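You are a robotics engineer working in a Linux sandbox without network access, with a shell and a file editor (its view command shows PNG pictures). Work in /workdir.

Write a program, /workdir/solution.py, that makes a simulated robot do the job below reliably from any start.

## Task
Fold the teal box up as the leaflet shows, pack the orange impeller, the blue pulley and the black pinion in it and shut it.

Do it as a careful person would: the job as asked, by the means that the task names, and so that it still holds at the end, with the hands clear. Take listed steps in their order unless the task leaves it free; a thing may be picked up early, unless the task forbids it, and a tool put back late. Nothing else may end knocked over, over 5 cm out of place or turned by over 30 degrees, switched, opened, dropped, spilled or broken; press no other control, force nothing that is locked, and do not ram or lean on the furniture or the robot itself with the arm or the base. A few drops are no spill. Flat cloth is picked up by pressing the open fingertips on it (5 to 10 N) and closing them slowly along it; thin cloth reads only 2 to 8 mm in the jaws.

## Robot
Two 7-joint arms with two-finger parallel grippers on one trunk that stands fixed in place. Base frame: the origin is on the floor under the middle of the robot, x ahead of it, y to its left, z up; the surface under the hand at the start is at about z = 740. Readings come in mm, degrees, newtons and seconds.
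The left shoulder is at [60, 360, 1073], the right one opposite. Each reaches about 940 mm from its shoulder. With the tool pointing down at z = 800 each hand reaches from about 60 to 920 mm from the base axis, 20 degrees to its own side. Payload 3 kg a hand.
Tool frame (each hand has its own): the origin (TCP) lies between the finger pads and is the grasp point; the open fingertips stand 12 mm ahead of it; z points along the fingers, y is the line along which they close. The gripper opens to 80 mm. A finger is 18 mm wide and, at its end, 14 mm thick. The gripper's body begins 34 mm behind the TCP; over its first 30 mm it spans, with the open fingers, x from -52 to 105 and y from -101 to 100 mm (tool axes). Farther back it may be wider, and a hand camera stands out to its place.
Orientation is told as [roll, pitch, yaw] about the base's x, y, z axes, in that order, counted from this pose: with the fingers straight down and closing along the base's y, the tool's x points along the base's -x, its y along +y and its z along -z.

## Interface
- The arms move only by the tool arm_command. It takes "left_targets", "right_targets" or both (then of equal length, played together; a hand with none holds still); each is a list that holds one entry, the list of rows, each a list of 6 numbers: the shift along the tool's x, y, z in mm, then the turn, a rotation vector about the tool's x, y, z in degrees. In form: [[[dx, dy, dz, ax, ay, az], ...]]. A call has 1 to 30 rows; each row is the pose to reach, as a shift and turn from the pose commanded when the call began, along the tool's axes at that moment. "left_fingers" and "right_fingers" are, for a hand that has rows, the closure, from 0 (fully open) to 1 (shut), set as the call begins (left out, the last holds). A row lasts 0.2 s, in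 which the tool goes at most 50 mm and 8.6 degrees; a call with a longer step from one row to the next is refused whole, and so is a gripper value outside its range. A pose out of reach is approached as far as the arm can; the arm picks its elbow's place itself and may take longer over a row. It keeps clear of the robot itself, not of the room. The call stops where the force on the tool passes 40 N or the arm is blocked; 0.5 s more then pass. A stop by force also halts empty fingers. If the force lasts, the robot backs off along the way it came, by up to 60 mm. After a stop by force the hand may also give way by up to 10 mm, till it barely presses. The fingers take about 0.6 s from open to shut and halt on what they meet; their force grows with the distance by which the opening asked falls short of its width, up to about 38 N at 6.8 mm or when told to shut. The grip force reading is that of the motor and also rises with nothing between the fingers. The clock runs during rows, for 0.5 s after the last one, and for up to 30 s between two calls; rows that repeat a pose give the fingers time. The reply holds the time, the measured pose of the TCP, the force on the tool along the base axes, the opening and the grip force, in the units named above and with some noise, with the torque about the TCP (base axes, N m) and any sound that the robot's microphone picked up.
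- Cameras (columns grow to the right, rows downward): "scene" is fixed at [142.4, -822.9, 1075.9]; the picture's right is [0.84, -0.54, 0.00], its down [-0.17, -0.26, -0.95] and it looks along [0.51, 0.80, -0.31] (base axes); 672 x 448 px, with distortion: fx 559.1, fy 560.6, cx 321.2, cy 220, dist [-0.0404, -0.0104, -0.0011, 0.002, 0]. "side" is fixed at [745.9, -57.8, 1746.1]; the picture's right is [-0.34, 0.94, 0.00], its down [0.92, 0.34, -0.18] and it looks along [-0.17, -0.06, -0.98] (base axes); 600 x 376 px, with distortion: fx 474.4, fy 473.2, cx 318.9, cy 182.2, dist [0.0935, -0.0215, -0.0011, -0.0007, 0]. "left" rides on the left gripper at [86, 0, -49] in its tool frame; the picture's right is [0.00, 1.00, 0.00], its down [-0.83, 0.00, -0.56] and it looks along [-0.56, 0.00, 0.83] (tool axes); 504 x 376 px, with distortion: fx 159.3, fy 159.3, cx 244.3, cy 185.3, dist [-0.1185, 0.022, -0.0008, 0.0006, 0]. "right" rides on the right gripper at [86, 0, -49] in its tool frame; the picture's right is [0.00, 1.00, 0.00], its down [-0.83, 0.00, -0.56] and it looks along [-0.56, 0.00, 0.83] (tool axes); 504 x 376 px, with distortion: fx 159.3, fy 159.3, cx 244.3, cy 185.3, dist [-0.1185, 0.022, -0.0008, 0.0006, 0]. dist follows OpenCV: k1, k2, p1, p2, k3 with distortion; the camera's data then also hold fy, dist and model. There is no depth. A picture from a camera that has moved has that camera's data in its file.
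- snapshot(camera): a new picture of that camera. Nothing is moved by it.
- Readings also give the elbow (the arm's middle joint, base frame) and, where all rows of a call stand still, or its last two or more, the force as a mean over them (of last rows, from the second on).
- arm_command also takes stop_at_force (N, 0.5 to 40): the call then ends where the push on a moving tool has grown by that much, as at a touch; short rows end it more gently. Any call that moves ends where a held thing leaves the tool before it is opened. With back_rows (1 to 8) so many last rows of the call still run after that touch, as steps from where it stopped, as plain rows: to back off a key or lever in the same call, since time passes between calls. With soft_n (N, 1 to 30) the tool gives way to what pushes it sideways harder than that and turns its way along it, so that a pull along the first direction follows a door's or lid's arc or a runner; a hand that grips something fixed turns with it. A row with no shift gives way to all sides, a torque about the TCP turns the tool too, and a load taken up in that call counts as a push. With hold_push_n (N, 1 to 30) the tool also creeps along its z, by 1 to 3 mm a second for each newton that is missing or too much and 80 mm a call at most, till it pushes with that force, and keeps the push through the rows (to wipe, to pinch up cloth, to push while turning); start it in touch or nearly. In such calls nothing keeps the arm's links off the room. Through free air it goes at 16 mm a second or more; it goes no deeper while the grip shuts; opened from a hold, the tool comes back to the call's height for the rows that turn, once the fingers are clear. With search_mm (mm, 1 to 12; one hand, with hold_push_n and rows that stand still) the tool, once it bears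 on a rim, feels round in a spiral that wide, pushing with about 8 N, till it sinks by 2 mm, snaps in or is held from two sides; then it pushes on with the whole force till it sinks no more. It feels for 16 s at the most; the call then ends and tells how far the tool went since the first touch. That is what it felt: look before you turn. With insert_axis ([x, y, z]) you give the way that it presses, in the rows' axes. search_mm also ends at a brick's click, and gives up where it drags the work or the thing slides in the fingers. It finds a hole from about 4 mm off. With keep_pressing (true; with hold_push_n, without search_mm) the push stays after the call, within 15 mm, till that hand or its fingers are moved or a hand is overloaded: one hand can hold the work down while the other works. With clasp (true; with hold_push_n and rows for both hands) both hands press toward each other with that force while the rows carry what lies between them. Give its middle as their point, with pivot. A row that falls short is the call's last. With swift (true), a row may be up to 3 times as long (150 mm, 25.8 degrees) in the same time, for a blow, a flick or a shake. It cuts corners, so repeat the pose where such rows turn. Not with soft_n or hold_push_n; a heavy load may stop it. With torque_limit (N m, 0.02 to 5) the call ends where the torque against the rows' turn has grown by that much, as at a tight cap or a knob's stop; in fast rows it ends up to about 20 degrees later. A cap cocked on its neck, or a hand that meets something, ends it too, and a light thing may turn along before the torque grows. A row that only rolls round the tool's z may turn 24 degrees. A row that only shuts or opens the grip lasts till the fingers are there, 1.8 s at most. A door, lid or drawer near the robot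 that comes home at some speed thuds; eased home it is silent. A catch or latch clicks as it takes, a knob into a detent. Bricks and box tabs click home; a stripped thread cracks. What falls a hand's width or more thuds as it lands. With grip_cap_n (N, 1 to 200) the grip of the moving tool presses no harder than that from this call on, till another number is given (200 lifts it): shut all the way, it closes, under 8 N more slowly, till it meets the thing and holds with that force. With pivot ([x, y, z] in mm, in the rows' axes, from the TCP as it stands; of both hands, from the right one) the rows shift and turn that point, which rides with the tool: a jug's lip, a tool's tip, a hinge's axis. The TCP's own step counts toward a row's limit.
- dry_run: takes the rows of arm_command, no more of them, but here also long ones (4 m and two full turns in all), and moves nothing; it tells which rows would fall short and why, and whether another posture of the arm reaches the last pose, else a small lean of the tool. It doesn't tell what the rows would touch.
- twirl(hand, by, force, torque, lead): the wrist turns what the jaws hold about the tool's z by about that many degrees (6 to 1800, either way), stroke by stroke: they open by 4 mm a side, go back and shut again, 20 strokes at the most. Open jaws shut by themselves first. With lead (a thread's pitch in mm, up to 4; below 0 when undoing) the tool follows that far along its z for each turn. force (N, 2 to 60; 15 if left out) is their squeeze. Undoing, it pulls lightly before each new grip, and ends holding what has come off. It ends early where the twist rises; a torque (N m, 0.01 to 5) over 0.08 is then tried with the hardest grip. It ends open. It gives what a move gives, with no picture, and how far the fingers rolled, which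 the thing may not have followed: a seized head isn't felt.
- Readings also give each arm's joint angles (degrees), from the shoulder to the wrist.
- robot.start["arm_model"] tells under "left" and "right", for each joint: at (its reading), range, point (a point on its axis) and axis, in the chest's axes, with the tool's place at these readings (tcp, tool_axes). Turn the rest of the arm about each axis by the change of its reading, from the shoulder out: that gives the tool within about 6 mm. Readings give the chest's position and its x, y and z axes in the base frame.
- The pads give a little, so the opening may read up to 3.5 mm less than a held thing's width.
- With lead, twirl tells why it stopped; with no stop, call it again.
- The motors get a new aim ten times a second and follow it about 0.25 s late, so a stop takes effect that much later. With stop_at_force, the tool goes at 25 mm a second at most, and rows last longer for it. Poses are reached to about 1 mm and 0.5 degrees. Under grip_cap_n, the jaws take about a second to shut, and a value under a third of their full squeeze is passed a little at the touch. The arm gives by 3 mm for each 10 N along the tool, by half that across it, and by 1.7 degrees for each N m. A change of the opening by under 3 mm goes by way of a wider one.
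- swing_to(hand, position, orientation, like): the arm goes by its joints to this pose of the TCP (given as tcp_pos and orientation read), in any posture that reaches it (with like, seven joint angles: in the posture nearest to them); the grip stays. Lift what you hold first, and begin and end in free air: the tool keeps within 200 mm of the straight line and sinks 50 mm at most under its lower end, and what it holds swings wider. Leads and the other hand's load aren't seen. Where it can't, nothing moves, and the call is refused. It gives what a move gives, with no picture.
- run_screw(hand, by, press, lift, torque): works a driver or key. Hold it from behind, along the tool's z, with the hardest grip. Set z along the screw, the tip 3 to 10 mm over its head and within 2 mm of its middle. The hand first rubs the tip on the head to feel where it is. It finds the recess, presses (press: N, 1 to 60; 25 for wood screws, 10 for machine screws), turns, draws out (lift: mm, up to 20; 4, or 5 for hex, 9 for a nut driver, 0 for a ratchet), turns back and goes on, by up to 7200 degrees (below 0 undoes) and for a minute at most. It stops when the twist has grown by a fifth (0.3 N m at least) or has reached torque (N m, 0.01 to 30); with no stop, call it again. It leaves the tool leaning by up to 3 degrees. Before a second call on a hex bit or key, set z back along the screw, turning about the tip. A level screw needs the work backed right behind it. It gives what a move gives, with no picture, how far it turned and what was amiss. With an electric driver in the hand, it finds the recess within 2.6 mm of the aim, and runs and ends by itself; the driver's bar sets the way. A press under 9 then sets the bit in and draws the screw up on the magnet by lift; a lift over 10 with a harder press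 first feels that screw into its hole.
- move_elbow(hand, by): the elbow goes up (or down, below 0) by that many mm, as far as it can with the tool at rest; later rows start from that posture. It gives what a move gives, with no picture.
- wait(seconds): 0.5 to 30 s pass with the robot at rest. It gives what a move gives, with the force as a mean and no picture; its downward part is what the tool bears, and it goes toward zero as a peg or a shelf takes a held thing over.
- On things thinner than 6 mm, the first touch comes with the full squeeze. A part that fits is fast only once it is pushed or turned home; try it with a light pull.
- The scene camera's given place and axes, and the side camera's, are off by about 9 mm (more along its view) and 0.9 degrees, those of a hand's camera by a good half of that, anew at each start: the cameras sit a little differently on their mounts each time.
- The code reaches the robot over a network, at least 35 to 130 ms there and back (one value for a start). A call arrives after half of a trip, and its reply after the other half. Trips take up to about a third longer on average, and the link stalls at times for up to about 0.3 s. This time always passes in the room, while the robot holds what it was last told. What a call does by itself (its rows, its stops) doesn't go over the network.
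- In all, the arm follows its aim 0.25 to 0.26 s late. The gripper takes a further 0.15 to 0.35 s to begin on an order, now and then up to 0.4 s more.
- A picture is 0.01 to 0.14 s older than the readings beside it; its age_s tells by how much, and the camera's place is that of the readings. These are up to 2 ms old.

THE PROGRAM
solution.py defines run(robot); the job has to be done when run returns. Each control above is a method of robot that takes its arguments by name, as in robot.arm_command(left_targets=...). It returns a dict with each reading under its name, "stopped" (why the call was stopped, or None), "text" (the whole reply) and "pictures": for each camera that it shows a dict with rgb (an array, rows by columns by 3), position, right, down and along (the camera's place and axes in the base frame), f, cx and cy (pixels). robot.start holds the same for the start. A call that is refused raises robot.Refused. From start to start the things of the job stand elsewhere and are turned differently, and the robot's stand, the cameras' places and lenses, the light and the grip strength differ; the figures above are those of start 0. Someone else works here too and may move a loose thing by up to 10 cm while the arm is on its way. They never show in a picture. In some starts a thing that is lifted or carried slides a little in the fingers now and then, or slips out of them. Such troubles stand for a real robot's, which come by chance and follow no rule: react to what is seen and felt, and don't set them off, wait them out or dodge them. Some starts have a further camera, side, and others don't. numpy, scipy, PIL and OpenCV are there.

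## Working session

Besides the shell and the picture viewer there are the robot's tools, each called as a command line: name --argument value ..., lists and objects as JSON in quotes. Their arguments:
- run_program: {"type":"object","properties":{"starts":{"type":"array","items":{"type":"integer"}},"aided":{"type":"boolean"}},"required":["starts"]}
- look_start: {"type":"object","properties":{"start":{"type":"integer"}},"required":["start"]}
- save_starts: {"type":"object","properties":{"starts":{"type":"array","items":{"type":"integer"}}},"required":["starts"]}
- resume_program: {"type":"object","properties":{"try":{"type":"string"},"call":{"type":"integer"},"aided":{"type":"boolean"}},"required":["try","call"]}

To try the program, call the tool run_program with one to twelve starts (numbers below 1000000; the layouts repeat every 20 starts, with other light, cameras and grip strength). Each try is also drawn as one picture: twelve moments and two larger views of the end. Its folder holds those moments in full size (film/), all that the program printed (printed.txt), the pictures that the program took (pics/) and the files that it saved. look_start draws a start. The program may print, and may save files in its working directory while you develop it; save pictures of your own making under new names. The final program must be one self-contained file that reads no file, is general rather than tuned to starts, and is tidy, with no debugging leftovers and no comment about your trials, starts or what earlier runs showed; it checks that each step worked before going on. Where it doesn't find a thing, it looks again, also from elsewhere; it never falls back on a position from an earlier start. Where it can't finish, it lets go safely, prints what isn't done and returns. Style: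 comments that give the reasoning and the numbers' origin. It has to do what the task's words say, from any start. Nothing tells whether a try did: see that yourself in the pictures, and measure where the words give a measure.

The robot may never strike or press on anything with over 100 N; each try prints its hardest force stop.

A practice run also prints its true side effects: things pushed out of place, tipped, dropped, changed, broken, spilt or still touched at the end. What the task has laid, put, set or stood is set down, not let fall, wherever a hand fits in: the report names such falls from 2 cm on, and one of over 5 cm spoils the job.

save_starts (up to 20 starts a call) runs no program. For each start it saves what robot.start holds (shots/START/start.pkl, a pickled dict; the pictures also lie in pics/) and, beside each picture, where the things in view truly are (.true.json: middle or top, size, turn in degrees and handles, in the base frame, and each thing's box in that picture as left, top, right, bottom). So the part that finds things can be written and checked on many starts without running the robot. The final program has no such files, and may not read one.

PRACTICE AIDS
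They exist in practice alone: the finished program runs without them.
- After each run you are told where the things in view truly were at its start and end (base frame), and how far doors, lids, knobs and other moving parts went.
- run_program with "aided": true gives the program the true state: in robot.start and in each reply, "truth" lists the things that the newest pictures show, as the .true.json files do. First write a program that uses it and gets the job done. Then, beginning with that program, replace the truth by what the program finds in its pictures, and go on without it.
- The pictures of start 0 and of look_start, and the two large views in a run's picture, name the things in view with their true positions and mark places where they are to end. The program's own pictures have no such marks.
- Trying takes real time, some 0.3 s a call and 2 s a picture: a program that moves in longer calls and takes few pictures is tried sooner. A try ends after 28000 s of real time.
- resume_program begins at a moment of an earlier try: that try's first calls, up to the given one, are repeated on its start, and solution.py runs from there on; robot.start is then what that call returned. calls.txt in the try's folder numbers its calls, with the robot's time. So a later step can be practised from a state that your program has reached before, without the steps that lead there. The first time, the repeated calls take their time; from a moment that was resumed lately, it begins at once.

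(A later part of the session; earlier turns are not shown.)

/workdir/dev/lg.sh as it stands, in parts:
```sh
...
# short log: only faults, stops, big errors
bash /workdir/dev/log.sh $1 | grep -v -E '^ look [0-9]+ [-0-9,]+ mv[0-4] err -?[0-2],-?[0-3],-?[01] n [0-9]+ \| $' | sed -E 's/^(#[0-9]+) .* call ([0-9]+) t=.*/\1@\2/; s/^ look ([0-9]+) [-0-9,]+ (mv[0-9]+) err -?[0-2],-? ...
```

```bash
cd /workdir
rm -rf dev/src_081; cp -r src dev/src_081; for s in 164 165 166 167 168 169 170 171 172 173 174 175; do echo "== $s"; grep -h -E 'STOP|!!|ARMGAP|::|failed' runs/081_start$s/log.txt | cut -c1-170 | head -12; sed -n '/^#8/,/^#12/p' runs/081_start$s/log.txt | grep look | sed -E 's/ +look [0-9]+ [-0-9,]+ //; s/ n [0-9]+//; s/ \| .*//; s/err //' | tr '\n' ';'; echo; done
```

```text
== 164
mv3 3,1,-1 ;mv5 -1,1,0 bw~17;mv1 1,3,0 TIP16 ;mv9 3,3,-0 TIP13 nw~22;mv4 -0,0,0 nw~92 bw~13;mv0 -1,3,0 TIP14 ;mv7 5,4,-1 TIP14 fw~27;mv5 0,1,-1 fw~46 bw~13;mv3 3,2,-1 ;mv1 2,1,-0 ;mv1 0,4,0 TIP15 ;mv1 0,4,0 TIP15 flap~25;mv2 0,-0,0 flap~78 bw~14;
== 165
!! [18] Trying to fold a side: the pulley isn't in the hand
  STOP 298 stopped in row 5 (left hand): the held thing left the tool; the commanded pose is now the measured one
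mv3 4,2,0 ;mv3 1,0,0 bw~18;mv2 1,5,0 TIP15 ;mv9 2,3,0 TIP11 nw~20;mv3 1,2,0 nw~92 bw~13;mv2 1,4,0 TIP14 ;mv1 -1,3,0 TIP14 fw~23;mv2 1,1,-0 fw~44 bw~14;mv2 3,2,-0 ;mv1 3,1,-1 ;mv1 0,4,0 TIP15 ;mv1 0,3,-0 TIP15 flap~25;mv0 1,0,0 flap~80 bw~14;
== 166
  STOP 280 stopped in row 8 (left hand): the held thing left the tool; the commanded pose is now the measured one
mv5 4,3,-1 ;mv7 1,1,-0 bw~17;mv1 2,5,0 TIP15 ;mv12 3,3,-1 TIP11 nw~23;mv7 -0,1,0 nw~93 bw~13;mv3 1,2,0 ;mv2 0,5,0 TIP15 ;mv2 2,5,-1 TIP15 fw~26;mv2 0,1,-0 fw~47 bw~14;mv2 2,1,-0 ;mv1 0,4,-0 TIP15 ;mv1 2,3,-0 TIP15 flap~26;mv1 1,0,-0 flap~78 bw~14;
== 167
  STOP 278 stopped in row 6 (left hand): the held thing left the tool; the commanded pose is now the measured one
  STOP 347 stopped in row 4 (right hand): the force on the tool passed its limit at 40 N (the readings are from after the
mv0 0,2,-0 ;mv2 2,3,-1 ;mv2 0,1,0 bw~18;mv2 1,6,0 TIP15 ;mv7 2,5,-1 TIP14 nw~22;mv3 1,1,-0 nw~92 bw~13;mv1 1,3,-0 ;mv2 0,4,-0 TIP15 ;mv2 1,4,0 TIP15 fw~25;mv1 1,2,0 fw~44 bw~14;mv2 3,2,-0 ;mv3 1,1,0 ;mv1 0,2,-0 ;mv1 0,3,-0 ;mv2 0,5,-0 TIP15 ;mv2 2,4,-1 TIP15 flap~27;mv1 1,0,-1 flap~82 bw~14;
== 168
mv2 2,1,-0 ;mv3 2,2,-1 ;mv5 5,2,-0 ;mv5 1,1,-0 bw~17;mv1 1,6,-0 TIP15 ;mv9 1,5,-0 TIP12 nw~22;mv4 1,2,0 nw~92 bw~14;mv1 0,4,0 TIP15 ;mv1 1,5,-0 TIP15 fw~25;mv0 0,1,0 fw~46 bw~14;mv0 -0,4,0 TIP15 ;mv1 1,4,0 TIP15 flap~26;mv1 0,1,0 flap~78 bw~14;
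== 169
mv1 -1,2,0 ;mv2 -1,1,-0 bw~19;mv2 2,6,-0 TIP15 ;mv10 4,5,-1 TIP12 nw~23;mv8 -0,1,-0 nw~93 bw~14;mv3 1,4,-0 ;mv3 -0,5,-0 TIP16 ;mv9 6,6,-1 TIP16 fw~29;mv7 -1,1,-1 fw~45 bw~15;mv2 1,2,-0 ;mv0 0,5,-1 TIP16 ;mv2 2,5,-1 TIP16 flap~24;mv3 -0,0,-1 flap~77 bw~15;
== 170
mv1 -1,1,-1 bw~18;mv1 2,5,-1 TIP16 ;mv6 4,4,-1 TIP13 nw~25;mv6 -0,0,-0 nw~92 bw~15;mv4 2,4,-0 ;mv3 -0,5,-0 TIP16 ;mv9 6,6,-1 TIP16 fw~26;mv7 -1,1,0 fw~48 bw~15;mv4 3,2,-1 ;mv2 2,1,-1 ;mv3 2,3,0 ;mv2 0,5,0 TIP16 ;mv2 2,4,-0 TIP16 flap~25;mv4 -1,-0,-1 flap~78 bw~15;
== 171
mv4 3,1,-0 ;mv4 -1,-0,-0 bw~18;mv2 -0,4,0 TIP15 ;mv11 2,3,-0 TIP13 nw~19;mv4 0,1,0 nw~92 bw~14;mv3 0,4,0 ;mv4 -1,4,0 TIP16 ;mv6 3,4,-0 TIP16 fw~24;mv4 -0,-0,-0 fw~46 bw~14;mv1 -1,4,-0 TIP15 ;mv0 -0,4,-0 TIP15 flap~23;mv2 -0,-1,-0 flap~75 bw~14;
== 172
  STOP 368 stopped in row 3 (right hand): the force on the tool passed its limit at 40 N (the readings are from after the
  STOP 525 stopped in row 9 (left hand): the held thing left the tool; the commanded pose is now the measured one
!! [525] Trying to pack the pulley: the pulley isn't in the hand
mv6 -1,1,-0 bw~18;mv3 1,-2,-0 ;mv3 1,4,-0 TIP16 ;mv12 3,2,-0 TIP11 nw~19;mv6 -0,0,-0 nw~92 bw~13;mv3 2,3,-0 ;mv3 1,3,-1 TIP14 ;mv4 3,3,-0 TIP14 fw~26;mv5 -1,1,-1 fw~46 bw~13;mv4 4,1,-1 ;mv5 -1,1,0 ;mv3 2,3,-1 ;mv3 1,3,-0 TIP15 ;mv1 1,4,-0 TIP15 flap~23;mv2 -0,-0,-0 flap~77 bw~14;
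== 173
mv3 3,2,-0 ;mv4 -0,0,-1 bw~17;mv1 1,5,-1 TIP15 ;mv9 1,4,-1 TIP13 nw~21;mv5 -0,1,-0 nw~91 bw~13;mv2 -1,3,-0 ;mv2 1,4,-0 ;mv3 -0,5,-0 TIP16 ;mv3 1,5,-0 TIP16 fw~26;mv2 -1,1,-1 fw~46 bw~14;mv2 0,4,0 TIP15 ;mv2 2,3,-0 TIP15 flap~25;mv2 -0,-0,-0 flap~74 bw~14;
== 174
mv7 7,1,-1 ;mv7 1,-0,0 bw~18;mv3 2,-3,-0 ;mv4 0,5,0 TIP15 ;mv9 2,4,0 TIP13 nw~22;mv4 0,1,-0 nw~93 bw~15;mv3 -0,3,-0 ;mv4 0,4,-0 TIP16 ;mv2 1,4,0 TIP16 fw~24;mv1 1,1,0 fw~47 bw~15;mv2 2,3,-0 ;mv2 1,5,0 TIP15 ;mv0 0,4,0 TIP15 flap~25;mv1 0,-1,0 flap~79 bw~15;
== 175
  STOP 292 stopped in row 5 (left hand): the held thing left the tool; the commanded pose is now the measured one
mv5 5,1,-1 ;mv5 1,1,0 ;mv5 5,1,0 ;mv5 0,-0,0 bw~17;mv0 -1,3,0 TIP15 ;mv7 -1,2,0 TIP12 nw~20;mv0 -0,-0,0 nw~91 bw~12;mv3 -0,3,1 ;mv4 -1,2,1 TIP14 ;mv3 -1,2,0 TIP14 fw~24;mv2 0,0,-0 fw~46 bw~13;mv4 4,1,-1 ;mv1 4,0,-0 ;mv4 0,0,0 ;mv2 -0,3,0 ;mv4 0,3,0 TIP14 ;mv1 -2,3,1 TIP14 flap~24;mv1 1,-0,0 flap~76 bw~14;
```

```bash
cd /workdir && cat dev/build.sh && bash dev/build.sh && wc solution.py && grep -n -E "tru\(|_log|ROLL|pickle|open\(|imwrite|truth|start [0-9]|run [0-9]" solution.py | head -30; python3 -m pyflakes solution.py 2>/dev/null | head
```

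```text
#!/bin/bash
cd /workdir; cat src/a_geo.py src/b_see.py src/c_arm.py src/d_work.py src/e_job.py "$@" > solution.py
 1510  9619 76724 solution.py
```

```bash
cd /workdir && cp solution.py dev/sol_082.py && sed -n 1,420p solution.py
```

```text
"""Fold the teal mailer box, pack the impeller, the pulley and the pinion, and shut it.

The program keeps a model of the box (its place and the angle of each crease) and fits it to the
hand cameras' pictures after each step. All hand poses are laid out in the box's frame: the origin
is on the table under the middle of the floor, X points to the side nearer the robot, Y to the lid.
The left hand works from the front (-Y), the right hand from the lid's end. Units: mm, degrees, N.
"""
import re
from contextlib import suppress
from functools import partial
from itertools import product

import cv2
import numpy as np
from scipy.ndimage import maximum_filter1d
from scipy.optimize import least_squares
from scipy.spatial.transform import Rotation

X, Y, Z = np.eye(3)
HANDS = ("left", "right")
SIDES = ("near", "far")
TABLE = 740.0
PARTS = {"impeller": 52.0, "pinion": 52.0, "pulley": 46.0}  # diameters; none is over 27 high


class Fault(Exception):
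    """A step did not go as it should."""


# ---------------------------------------------------------------- geometry

def vec(*values):
    return np.array(values, float)


def cos(degrees):
    return np.cos(np.radians(degrees))


def sin(degrees):
    return np.sin(np.radians(degrees))


def turn(axis, degrees):
    return cv2.Rodrigues(axis * np.radians(degrees))[0]


def rotation_vector(R):
    return np.degrees(cv2.Rodrigues(R)[0][:, 0])


class Pose:
    """A place p and an attitude R. `a @ b` chains poses or carries points; `a + v` shifts."""

    def __init__(self, p=(0, 0, 0), R=np.eye(3)):
        self.p, self.R = vec(*p), R

    def __matmul__(self, other):
        if isinstance(other, Pose):
            return Pose(self @ other.p, self.R @ other.R)
        return np.asarray(other) @ self.R.T + self.p

    def __add__(self, shift):
        return Pose(self.p + shift, self.R)

    def inverse(self):
        return Pose(-self.p @ self.R, self.R.T)

    def at_height(self, z):
        return Pose((*self.p[:2], z), self.R)


def about(point, axis, degrees):
    R = turn(axis, degrees)
    return Pose(point - R @ point, R)


def on_table(x, y, yaw):
    return Pose((x, y, TABLE), turn(Z, yaw))


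# ---------------------------------------------------------------- the box

CARD = 3.0


class Panel:
    """A stiff piece of the blank, as it lies flat. Its crease runs through the card's middle."""

    def __init__(self, parent, out, crease, outline):
        self.parent, self.out, self.outline = parent, out, vec(*outline)
        self.hinge = out * crease + Z * CARD / 2
        self.axis = np.cross(out, Z)
        self.length = (self.outline @ out[:2]).max() - crease


def mirrored(*half):
    return [*half, *[(-x, y) for x, y in half[::-1]]]


def blank():
    """The panels, with the blank's measures as read off pictures taken from above. The crease
    between floor and back wall always lies on the table, and either of them may tip up round it."""
    tabs = (76, -193), (61, -193), (61, -196), (28, -196), (28, -193)
    panels = {
        "floor": Panel(None, -Y, -86.4, mirrored((81.5, -86.5), (81.5, 86.4))),
        "front wall": Panel("floor", -Y, 86.5, mirrored((83, -86.5), (83, -139.3))),
        "wall top": Panel("front wall", -Y, 137.8, mirrored((78.9, -137.8), (78.9, -144.3))),
        "inner wall": Panel("wall top", -Y, 144.3, mirrored((78.9, -144.3), *tabs)),
        "back wall": Panel(None, Y, 86.4, mirrored((81.5, 86.4), (81.5, 137.6))),
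        "lid": Panel("back wall", Y, 137.6, mirrored((78, 137.6), (78, 302.3))),
        "flap": Panel("lid", Y, 300.5, mirrored((72.3, 300.5), (61, 344.6))),
    }
    side = (81.5, -84.7), (132.6, -84.7), (132.6, 84.7), (81.5, 84.7)
    ear = (84.8, 83.2), (130.7, 83.2), (130.7, 121.5), (121, 142.8), (84.8, 142.8)
    wing = (77.1, 144.5), (89, 148.3), (97, 155), (108.4, 169.6), (120.2, 193), (120.2, 279), (77.1, 294.5)
    for name, sx in zip(SIDES, (1, -1)):
        panels[f"{name} side"] = Panel("floor", sx * X, 81.5, vec(*side) * (sx, 1))
        panels[f"{name} wing"] = Panel("lid", sx * X, 77.1, vec(*wing) * (sx, 1))
        for end, sy in (("front", -1), ("back", 1)):
            panels[f"{name} {end} ear"] = Panel(f"{name} side", sy * Y, 83.2, vec(*ear) * (sx, sy))
    return panels


PANELS = blank()
BLANK = [(-135, 135, -145, 145), (-80, 80, -197, 0), (-122, 122, 0, 346)]  # rectangles round it


def frames(state):
    """Where each panel's flat outline has gone, in the box's frame, for these crease angles."""
    moved = {}
    for name, panel in PANELS.items():
        moved[name] = moved.get(panel.parent, Pose()) @ about(panel.hinge, panel.axis, state[name])
    return moved


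def box_pose(state):
    return on_table(state["x"], state["y"], state["yaw"])


def rim_points(outline):
    """Points every 5 mm round an outline."""
    flat = np.vstack([np.linspace(a, b, int(np.linalg.norm(b - a) / 5) + 1, endpoint=False)
                      for a, b in zip(outline, np.roll(outline, -1, axis=0))])
    return np.c_[flat, np.zeros(len(flat))]


RIMS = {name: rim_points(panel.outline) for name, panel in PANELS.items()}
RIM_ENDS = np.cumsum([len(rim) for rim in RIMS.values()])[:-1]


def rims(state, eyes):
    """For each eye, all rim points in the base frame. The card's cut edge is dark, so the teal
    ends at the rim of the face that is turned to the eye."""
    box = box_pose(state)
    placed = [(box @ moved, RIMS[name]) for name, moved in frames(state).items()]
    return [np.vstack([pose @ (rim + Z * CARD * ((eye - pose.p) @ pose.R[:, 2] > CARD / 2))
                       for pose, rim in placed]) for eye in eyes]

# ---------------------------------------------------------------- seeing

# A hand camera sits about 5 mm and 0.5 degrees off its given place. The six errors of each are
# part of the state (shifts, then turns, in the camera's axes), with these spreads.
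MOUNTS = {f"{hand} {i}": 6.0 if i < 3 else 0.8 for hand in HANDS for i in range(6)}
PLACE = {"x": 20.0, "y": 20.0, "yaw": 6.0}


def chroma(rgb):
    """Red and blue against green. Unlike brightness, these ratios hold in shade."""
    r, g, b = cv2.split(rgb)
    return (r - g) / (r + g + 6), (b - g) / (b + g + 6)


def colour_gains(picture):
    """The gains that undo a camera's cast: they give the table's wood its usual red and blue."""
    rgb = cv2.blur(picture["rgb"][:200].astype(np.float32), (5, 5))
    red, blue = chroma(rgb)
    wood = rgb[(blue < -0.05) & (red > -0.03) & (red < 0.22)]
    if len(wood) < 1000:
        return vec(1, 1, 1)
    return vec(1.18, 1, 0.75) / np.median(wood / wood[:, 1:2], axis=0)


class View:
    """One hand camera picture, sorted by colour."""

    def __init__(self, hand, picture, gains):
        self.hand = hand
        self.given = Pose(picture["position"],
                          vec(picture["right"], picture["down"], picture["along"]).T)
        self.focal = vec(picture["f"], picture["fy"])
        self.centre = vec(picture["cx"], picture["cy"])
        self.distortion = picture["dist"]
        self.weight = 1.0
        rgb = cv2.GaussianBlur((picture["rgb"] * gains).astype(np.float32), (0, 0), 0.7)
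        rgb[265:] = 0  # the gripper's own body
        self.contrast = rgb[..., 1] - rgb[..., 0]
        # (red, blue) is about (-0.31, 0) on the card, (0.08, -0.14) on the table, (0.32, -0.35) on
        # the impeller, (-0.2, 0.22) on the pulley and (0, 0) on the pinion and the robot; the
        # limits lie between these.
        red, blue = chroma(rgb)
        self.teal = (red < -0.15) & (blue < 0.11)
        self.wood = (blue < -0.085) & (red > 0.02) & (red < 0.16)
        # The floor has the table's hue and the leaflet the pinion's; brightness tells them apart.
        bright = rgb[..., 1] / (np.percentile(rgb[..., 1] * self.wood, 95) + 1)
        self.table = self.wood & (bright > 0.65)
        grey = (abs(red) < 0.08) & (abs(blue - 0.015) < 0.085)
        self.colour = {"impeller": red >= 0.16, "pulley": blue >= 0.1,
                       "pinion": grey & (bright > 0) & (bright < 0.8)}
        self.colour["pinion"][int(self.centre[1]) + 36:] = False  # the finger pads are as dark

    def camera(self, state):
        error = vec(*(state[f"{self.hand} {i}"] for i in range(6)))
        return self.given @ Pose(error[:3], turn(error[3:], 1))

    def project(self, state, points):
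        """Pixels of base frame points. What lies behind the camera lands far outside."""
        local = self.camera(state).inverse() @ points
        depth = np.maximum(local[..., 2], np.hypot(local[..., 0], local[..., 1]) / 3 + 1e-6)
        x, y = local[..., 0] / depth, local[..., 1] / depth
        k1, k2, p1, p2, k3 = self.distortion
        r2 = x * x + y * y
        radial = 1 + r2 * (k1 + r2 * (k2 + r2 * k3))
        return np.stack([x * radial + 2 * p1 * x * y + p2 * (r2 + 2 * x * x),
                         y * radial + 2 * p2 * x * y + p1 * (r2 + 2 * y * y)],
                        axis=-1) * self.focal + self.centre

    def outline(self, state):
        return self.project(state, rims(state, [self.given.p])[0])

    def silhouette(self, pixels, zoom=1):
        mask = np.zeros(np.multiply(self.teal.shape, zoom), np.uint8)
        for rim in np.split(np.round(((pixels + 0.5) * zoom - 0.5) * 16).astype(np.int32), RIM_ENDS):
            cv2.fillPoly(mask, [rim], 1, shift=4)
        return mask

    def edges(self, state, reach):
        """Pair the model's outline with card-to-table edges up to `reach` pixels from it.

        Gives the rim points' numbers, their outward normals in the picture, and how far along
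        its normal each edge lies. An edge against anything but wood may be the robot's.
        """
        points, normals = self.outline(state), []
        for rim in np.split(points, RIM_ENDS):
            ahead = np.roll(rim, -1, axis=0) - np.roll(rim, 1, axis=0)
            sense = np.sign(cv2.contourArea(rim.astype(np.float32), True))
            normals.append(sense * ahead[:, ::-1] * (1, -1))
        normals = np.vstack(normals)
        normals /= np.linalg.norm(normals, axis=1, keepdims=True) + 1e-9
        beyond = (points + normals * vec(1.5, 4)[:, None, None]) * 2 + 0.5
        bare = ~sample(self.silhouette(points, 2), beyond).any(axis=0)
        steps = np.arange(-reach - 3, reach + 3.1, 0.5)
        lines = points[:, None] + normals[:, None] * steps[:, None]
        profile = sample(self.contrast, lines, cv2.INTER_LINEAR)
        slope = profile[:, 4:-8] - profile[:, 8:-4]
        valid = sample(self.teal, lines)[:, :-12] * sample(self.wood, lines)[:, 12:]
        best = (slope * valid).argmax(axis=1)
        found = np.flatnonzero(bare & valid.any(axis=1))
        # The edge is the middle of the slope round its steepest place; the blur of the dark cut
        # edge takes 0.3 pixels off the card.
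        weight = np.maximum(slope, 0) ** 2 * (abs(np.arange(slope.shape[1]) - best[:, None]) <= 4)
        offset = weight @ steps[6:-6] / (weight.sum(axis=1) + 1e-9) + 0.3
        return found, normals[found], ((points * normals).sum(axis=1) + offset)[found]

    def mismatch(self, state):
        """Pixels that show table where the model has card, or card where it has none."""
        model = self.silhouette(self.outline(state)) > 0
        return np.count_nonzero(model & self.wood) + np.count_nonzero(self.teal & ~model)


def sample(image, pixels, method=cv2.INTER_NEAREST):
    return cv2.remap(np.asarray(image, np.float32), pixels.astype(np.float32), None, method)


def misfit(views, state, guess):
    """The mismatch, and a price for each crease that strays from its guess. Card on card shows no
    edge, so a hidden panel would swing anywhere for a few stray pixels; one that sticks out where
    it shouldn't costs 200 and more."""
    return (sum(view.weight * view.mismatch(state) for view in views)
            + sum(min(80, 0.1 * (state[name] - guess[name]) ** 2) for name in PANELS))


def search(views, guess, free):
    """Coarse fit: step each free value (name: spread) for as long as that lessens the misfit.
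    Once the box's place is near, the creases are also tried over their whole range."""
    state, best = guess, misfit(views, guess, guess)
    for share, angles in ((1, ()), (0.5, ()), (0.2, range(-20, 121, 10))):
        improved = True
        while improved:
            improved = False
            for name, spread in free.items():
                steps = state[name] + share * spread, state[name] - share * spread
                for value in (*steps, *(angles if name in PANELS else ())):
                    cost = misfit(views, {**state, name: value}, guess)
                    if cost < best - 20:
                        state, best, improved = {**state, name: value}, cost, True
    return state


def fit(views, state, free):
    """Fine fit of the free values (name: spread) to the edges. Also gives how many edges agree."""
    spread = vec(*free.values())
    first = values = vec(*(state[name] for name in free))

    def errors(numbers, pairs, scale):
        varied = {**state, **dict(zip(free, numbers))}
        off = np.concatenate([(view.project(varied, points[found]) * normals).sum(axis=1) - target
                              for view, points, (found, normals, target)
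                              in zip(views, rims(varied, [view.given.p for view in views]), pairs)])
        # Cauchy's loss: an edge that is far off has been paired wrongly, and counts little.
        return np.r_[np.sign(off) * scale * np.sqrt(np.log1p((off / scale) ** 2)),
                     2 * (numbers - first) / spread]

    for reach in (12, 6, 3, 3):
        pairs = [view.edges(state, reach) for view in views]
        result = least_squares(errors, values, x_scale=spread, max_nfev=10, args=(pairs, reach / 4))
        values = result.x
        state = {**state, **dict(zip(free, values))}
    return state, np.count_nonzero(abs(result.fun[:-len(free)]) < 0.75)


# The table is mapped in cells of 4 mm; rows run along the base's x, columns along its y.
CELL = 4.0
GRID = np.stack(np.meshgrid(np.arange(200, 1050, CELL), np.arange(-900, 600, CELL), [TABLE],
                            indexing="ij"), axis=-1)[:, :, 0]


def cells(points):
    """Column and row of base frame points in the map."""
    return np.round((points - GRID[0, 0])[..., 1::-1] / CELL).astype(np.int32)


def cell_of(point):
    return tuple(cells(point)[::-1])


def count(views, state, mask, height=0.0):
    """For each cell, in how many views mask(view) holds that high over the table."""
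    return sum(sample(mask(view), view.project(state, GRID + height * Z)) for view in views)


def overlap(area, shape):
    """For each cell, the share of a shape, centred there, that lies in the area."""
    return cv2.filter2D(np.float32(area), -1, np.float32(shape) / np.sum(shape),
                        borderType=cv2.BORDER_CONSTANT)


def ring(inner, outer):
    radius = np.hypot(*np.mgrid[-15:16, -15:16]) * CELL
    return (radius >= inner) & (radius <= outer)


def distance_to(point):
    return np.linalg.norm((GRID - point)[..., :2], axis=-1)


def best_cell(score):
    return np.unravel_index(score.argmax(), score.shape)


def find_blank(views, state):
    """The flat blank's rough place: its outline is tried everywhere on the map, at every turn."""
    votes = np.clip(count(views, state, lambda view: view.teal * 1.0 - view.wood), -1, 1)
    best = (-np.inf,)
    for yaw in range(0, 360, 4):
        shape = np.zeros((191, 191), np.uint8)
        for panel in PANELS.values():
            corners = panel.outline @ turn(Z, yaw)[:2, :2].T / CELL + 95
            cv2.fillPoly(shape, [np.round(corners[:, ::-1]).astype(np.int32)], 1)
        score = overlap(votes, shape)
        best = max(best, (score.max(), *GRID[best_cell(score)][:2], yaw))
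    # A score of 0.55 allows for the arms hiding nearly half of the blank.
    return {**state, "x": best[1], "y": best[2], "yaw": best[3]} if best[0] > 0.55 else None


def find_part(views, state, name, near, within):
    """The cells that a part covers, or None: a patch of its colour with ground round it.

    Other things have these colours too, but are larger, or farther from where the part belongs.
    """
    ground = count(views, state, lambda view: view.wood | view.teal, 11) > 0
    coloured = {part: (count(views, state, lambda view: view.colour[part], 11) > 0) & ~ground
                for part in PARTS}
    # The robot is as grey as the pinion, and may hide another part in one of the views.
    coloured["pinion"] &= ~coloured["impeller"] & ~coloured["pulley"]
    others = np.any([coloured[part] for part in PARTS if part != name], axis=0)
    # The parts' radii, 23 to 26 mm, lie between the disc of colour and the ring of ground.
    score = overlap(coloured[name], ring(0, 15)) * overlap(ground | others, ring(36, 46))
    score *= distance_to(near) < within
    cell = best_cell(score - distance_to(near) / 1000)
    if score[cell] < 0.6:
        return None
    patch = GRID[cell][None]
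    for _ in range(3):
        patch = GRID[coloured[name] & (distance_to(patch.mean(axis=0)) < 34)]
    return patch


def cover(pose, zone):
    """The cells under a zone, a list of rectangles (X from, X to, Y from, Y to) in a frame."""
    mask = np.zeros(GRID.shape[:2], np.uint8)
    for x0, x1, y0, y1 in zone:
        cv2.fillPoly(mask, [cells(pose @ vec((x0, y0, 0), (x1, y0, 0), (x1, y1, 0), (x0, y1, 0)))], 1)
    return mask > 0


def distance_from(area):
    return CELL * cv2.distanceTransform(np.uint8(~area), cv2.DIST_L2, 5)


def map_table(views, state, parts):
    """The cells that are free for the job, and those where something else stands on the table.
    The table's top is the hull of the large patches of wood; specks under 20 mm don't count."""
    wood = np.uint8(count(views, state, lambda view: view.table) > 0)
    _, islands, sizes, _ = cv2.connectedComponentsWithStats(
        cv2.morphologyEx(wood, cv2.MORPH_OPEN, np.ones((5, 5))))
    wood = np.uint8(np.isin(islands, np.flatnonzero(sizes[:, cv2.CC_STAT_AREA] > 500)[1:]))
    top = cv2.fillConvexPoly(0 * wood, cv2.convexHull(cv2.findNonZero(wood)), 1)
    free = wood | cover(box_pose(state), BLANK)
    for place in parts:
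```

run_program --starts '[212,213,214,215,216,217,218,219,220,221,222,223]'

```text
start 212: the program ran to its end; ended at 969 s after 563 calls; force stops 0; side effects: none; picture: runs/082_start212/film.png
truly, at the start (base frame, mm): teal box middle [490.0, -113.0, 742.0], turned -153.0 degrees; orange impeller middle [437.0, 178.0, 752.0], turned 144.0 degrees; teal box inside top [491.0, -114.0, 743.0], turned -153.0 degrees; blue pulley middle [646.0, 99.0, 753.0], turned 5.0 degrees; black pinion middle [557.0, 146.0, 753.0], turned 136.0 degrees; teal box left back ear middle [636.0, -165.0, 742.0], turned to -0.0 degrees (shut 90.0, open 0.0); teal box back wall middle [541.0, -213.0, 742.0], turned to -0.1 degrees (shut 90.0, open 0.0); teal box left lid wing middle [677.0, -269.0, 741.0], turned to 0.0 degrees (shut 90.0, open 0.0); teal box lid middle [589.0, -309.0, 741.0], turned to 0.1 degrees (shut 90.0, open 0.0); teal box left side middle [586.0, -65.0, 742.0], turned to -0.0 degrees (shut 90.0, open 0.0); teal box right back ear middle [445.0, -261.0, 742.0], turned to -0.0 degrees (shut 90.0, open 0.0); teal box right lid wing middle [503.0, -355.0, 741.0], turned to 0.0 degrees (shut 90.0, open 0.0); teal box lid flap middle [634.0, -401.0, 741.0], turned to -0.0 degrees (shut 90.0, open 0.0); box leaflet middle [864.0, -95.0, 873.0], turned -100.0 degrees; teal box right side middle [395.0, -161.0, 742.0], turned to -0.0 degrees (shut 90.0, open 0.0); teal box left front ear middle [536.0, 36.0, 742.0], turned to 0.0 degrees (shut 90.0, open 0.0)
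truly, at the end (base frame, mm): teal box middle [509.0, -42.0, 741.0], turned -180.0 degrees; orange impeller middle [545.0, -56.0, 755.0], turned 141.0 degrees; teal box inside top [509.0, -44.0, 743.0], turned -180.0 degrees; blue pulley middle [510.0, -7.0, 756.0], turned -69.0 degrees; black pinion middle [476.0, -58.0, 756.0], turned 136.0 degrees; teal box wall top middle [509.0, 41.0, 793.0], turned to 82.4 degrees (shut 90.0, open 0.0); teal box front wall middle [509.0, 45.0, 767.0], turned to 89.5 degrees (shut 90.0, open 0.0); teal box inner wall middle [509.0, 37.0, 768.0], turned to 96.7 degrees (shut 90.0, open 0.0); teal box lid flap middle [509.0, 34.0, 766.0], turned to 89.1 degrees (shut 90.0, open 0.0); teal box left front ear middle [561.0, 42.0, 767.0], turned to 89.6 degrees (shut 90.0, open 0.0); teal box right front ear middle [456.0, 41.0, 767.0], turned to 89.6 degrees (shut 90.0, open 0.0); teal box back wall middle [510.0, -129.0, 767.0], turned to 90.6 degrees (shut 90.0, open 0.0); teal box lid middle [509.0, -47.0, 790.0], turned to 91.2 degrees (shut 90.0, open 0.0); teal box right back ear middle [457.0, -125.0, 767.0], turned to 92.0 degrees (shut 90.0, open 0.0); teal box left back ear middle [563.0, -124.0, 767.0], turned to 92.9 degrees (shut 90.0, open 0.0); teal box left lid wing middle [587.0, -43.0, 770.0], turned to 87.9 degrees (shut 90.0, open 0.0)
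truly, parts that move: teal box left back ear turns from 90 (shut) to 0 (open) degrees: -0 at the start, -24.5 to 172 on the way, 92.9 at the end; teal box back wall turns from 90 (shut) to 0 (open) degrees: -0.1 at the start, -0.2 to 90.6 on the way, 90.6 at the end; teal box left lid wing turns from 90 (shut) to 0 (open) degrees: 0 at the start, 0 to 90.8 on the way, 87.9 at the end; teal box lid turns from 90 (shut) to 0 (open) degrees: 0.1 at the start, -1.9 to 91.2 on the way, 91.2 at the end; teal box left side turns from 90 (shut) to 0 (open) degrees: -0 at the start, -0 to 145.7 on the way, 89.5 at the end; teal box right back ear turns from 90 (shut) to 0 (open) degrees: -0 at the start, -42.2 to 172 on the way, 92 at the end; teal box right lid wing turns from 90 (shut) to 0 (open) degrees: 0 at the start, -0.1 to 172 on the way, 92.5 at the end; teal box lid flap turns from 90 (shut) to 0 (open) degrees: -0 at the start, -0 to 149.9 on the way, 89.1 at the end
The box is packed and shut.

start 213: the program ran to its end; ended at 904 s after 550 calls; force stops 0; side effects: none; picture: runs/082_start213/film.png
truly, at the start (base frame, mm): teal box middle [513.0, -187.0, 741.0], turned 158.0 degrees; orange impeller middle [743.0, 111.0, 752.0], turned 117.0 degrees; teal box inside top [512.0, -188.0, 743.0], turned 158.0 degrees; blue pulley middle [637.0, 161.0, 753.0], turned -136.0 degrees; black pinion middle [570.0, 73.0, 753.0], turned 179.0 degrees; teal box left side middle [612.0, -226.0, 741.0], turned to -0.0 degrees (shut 90.0, open 0.0); teal box back wall middle [471.0, -291.0, 741.0], turned to -0.0 degrees (shut 90.0, open 0.0); teal box left back ear middle [571.0, -330.0, 741.0], turned to 0.0 degrees (shut 90.0,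 open 0.0); teal box front wall middle [554.0, -82.0, 741.0], turned to -0.0 degrees (shut 90.0, open 0.0); teal box left front ear middle [654.0, -122.0, 741.0], turned to -0.0 degrees (shut 90.0, open 0.0); teal box right side middle [413.0, -147.0, 741.0], turned to -0.0 degrees (shut 90.0, open 0.0); teal box wall top middle [565.0, -56.0, 741.0], turned to -0.0 degrees (shut 90.0, open 0.0); teal box right back ear middle [372.0, -251.0, 741.0], turned to 0.0 degrees (shut 90.0, open 0.0); teal box inner wall middle [575.0, -29.0, 741.0], turned to -0.0 degrees (shut 90.0, open 0.0); teal box right front ear middle [455.0, -43.0, 741.0], turned to -0.0 degrees (shut 90.0, open 0.0); box leaflet middle [836.0, -215.0, 873.0], turned -101.0 degrees
truly, at the end (base frame, mm): teal box middle [520.0, -50.0, 741.0], turned -179.0 degrees; orange impeller middle [552.0, -63.0, 755.0], turned 118.0 degrees; teal box inside top [520.0, -51.0, 743.0], turned -179.0 degrees; blue pulley middle [518.0, -13.0, 756.0], turned 135.0 degrees; black pinion middle [488.0, -65.0, 756.0], turned -180.0 degrees; teal box wall top middle [518.0, 34.0, 793.0], turned to 80.2 degrees (shut 90.0, open 0.0); teal box front wall middle [518.0, 37.0, 767.0], turned to 89.5 degrees (shut 90.0, open 0.0); teal box inner wall middle [518.0, 30.0, 768.0], turned to 98.8 degrees (shut 90.0, open 0.0); teal box lid flap middle [518.0, 27.0, 765.0], turned to 88.5 degrees (shut 90.0, open 0.0); teal box left front ear middle [570.0, 35.0, 767.0], turned to 89.6 degrees (shut 90.0, open 0.0); teal box right front ear middle [465.0, 32.0, 767.0], turned to 89.6 degrees (shut 90.0, open 0.0); teal box back wall middle [522.0, -136.0, 767.0], turned to 90.5 degrees (shut 90.0, open 0.0); teal box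 lid middle [520.0, -54.0, 789.0], turned to 91.8 degrees (shut 90.0, open 0.0); teal box right back ear middle [468.0, -133.0, 767.0], turned to 92.3 degrees (shut 90.0, open 0.0); teal box left back ear middle [575.0, -131.0, 767.0], turned to 91.8 degrees (shut 90.0, open 0.0); teal box left lid wing middle [598.0, -50.0, 769.0], turned to 87.9 degrees (shut 90.0, open 0.0)
truly, parts that move: teal box left side turns from 90 (shut) to 0 (open) degrees: -0 at the start, -0 to 146.3 on the way, 89.5 at the end; teal box back wall turns from 90 (shut) to 0 (open) degrees: -0 at the start, -0.4 to 90.6 on the way, 90.5 at the end; teal box left back ear turns from 90 (shut) to 0 (open) degrees: 0 at the start, -26 to 172 on the way, 91.8 at the end; teal box front wall turns from 90 (shut) to 0 (open) degrees: -0 at the start, -0 to 90.6 on the way, 89.5 at the end; teal box left front ear turns from 90 (shut) to 0 (open) degrees: -0 at the start, -26.1 to 151.7 on the way, 89.6 at the end; teal box right side turns from 90 (shut) to 0 (open) degrees: -0 at the start, -0 to 149.8 on the way, 89.5 at the end; teal box wall top turns from 90 (shut) to 0 (open) degrees: -0 at the start, -0 to 94.5 on the way, 80.2 at the end; teal box right back ear turns from 90 (shut) to 0 (open) degrees: 0 at the start, -37.4 to 172 on the way, 92.3 at the end
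The box is packed and shut.

start 214: the program ran to its end; ended at 907 s after 544 calls; force stops 0; side effects: none; picture: runs/082_start214/film.png
truly, at the start (base frame, mm): teal box middle [628.0, -177.0, 742.0], turned 165.0 degrees; orange impeller middle [483.0, 95.0, 752.0], turned -8.0 degrees; teal box inside top [627.0, -178.0, 743.0], turned 165.0 degrees; blue pulley middle [779.0, 44.0, 753.0], turned -33.0 degrees; black pinion middle [683.0, 104.0, 753.0], turned 117.0 degrees; teal box back wall middle [598.0, -285.0, 742.0], turned to -0.1 degrees (shut 90.0, open 0.0); teal box right back ear middle [495.0, -256.0, 742.0], turned to -0.0 degrees (shut 90.0, open 0.0); teal box lid middle [570.0, -388.0, 741.0], turned to 0.1 degrees (shut 90.0, open 0.0); teal box right lid wing middle [475.0, -366.0, 741.0], turned to 0.0 degrees (shut 90.0, open 0.0); teal box left back ear middle [701.0, -313.0, 742.0], turned to -0.0 degrees (shut 90.0, open 0.0); teal box right side middle [524.0, -149.0, 742.0], turned to -0.0 degrees (shut 90.0, open 0.0); teal box left lid wing middle [662.0, -417.0, 741.0], turned to 0.0 degrees (shut 90.0, open 0.0); teal box lid flap middle [543.0, -487.0, 741.0], turned to -0.0 degrees (shut 90.0, open 0.0); teal box left side middle [731.0, -205.0, 742.0], turned to -0.0 degrees (shut 90.0, open 0.0); teal box front wall middle [657.0, -69.0, 742.0], turned to 0.0 degrees (shut 90.0, open 0.0); teal box right front ear middle [554.0, -40.0, 742.0], turned to 0.0 degrees (shut 90.0, open 0.0)
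truly, at the end (base frame, mm): teal box middle [533.0, -50.0, 741.0], turned 180.0 degrees; orange impeller middle [568.0, -66.0, 755.0], turned -8.0 degrees; teal box inside top [533.0, -51.0, 743.0], turned 180.0 degrees; blue pulley middle [534.0, -16.0, 756.0], turned -123.0 degrees; black pinion middle [499.0, -65.0, 756.0], turned 131.0 degrees; teal box wall top middle [534.0, 34.0, 793.0], turned to 80.3 degrees (shut 90.0, open 0.0); teal box front wall middle [534.0, 37.0, 767.0], turned to 89.5 degrees (shut 90.0, open 0.0); teal box inner wall middle [534.0, 30.0, 768.0], turned to 98.7 degrees (shut 90.0, open 0.0); teal box lid flap middle [534.0, 27.0, 765.0], turned to 88.5 degrees (shut 90.0, open 0.0); teal box right front ear middle [482.0, 34.0, 767.0], turned to 89.6 degrees (shut 90.0, open 0.0); teal box left front ear middle [586.0, 33.0, 767.0], turned to 89.6 degrees (shut 90.0, open 0.0); teal box back wall middle [533.0, -136.0, 767.0], turned to 90.5 degrees (shut 90.0, open 0.0); teal box lid middle [533.0, -54.0, 789.0], turned to 91.8 degrees (shut 90.0, open 0.0); teal box left back ear middle [586.0, -133.0, 767.0], turned to 91.1 degrees (shut 90.0, open 0.0); teal box right back ear middle [480.0, -131.0, 767.0], turned to 92.2 degrees (shut 90.0, open 0.0); teal box right lid wing middle [457.0, -51.0, 769.0], turned to 92.5 degrees (shut 90.0, open 0.0)
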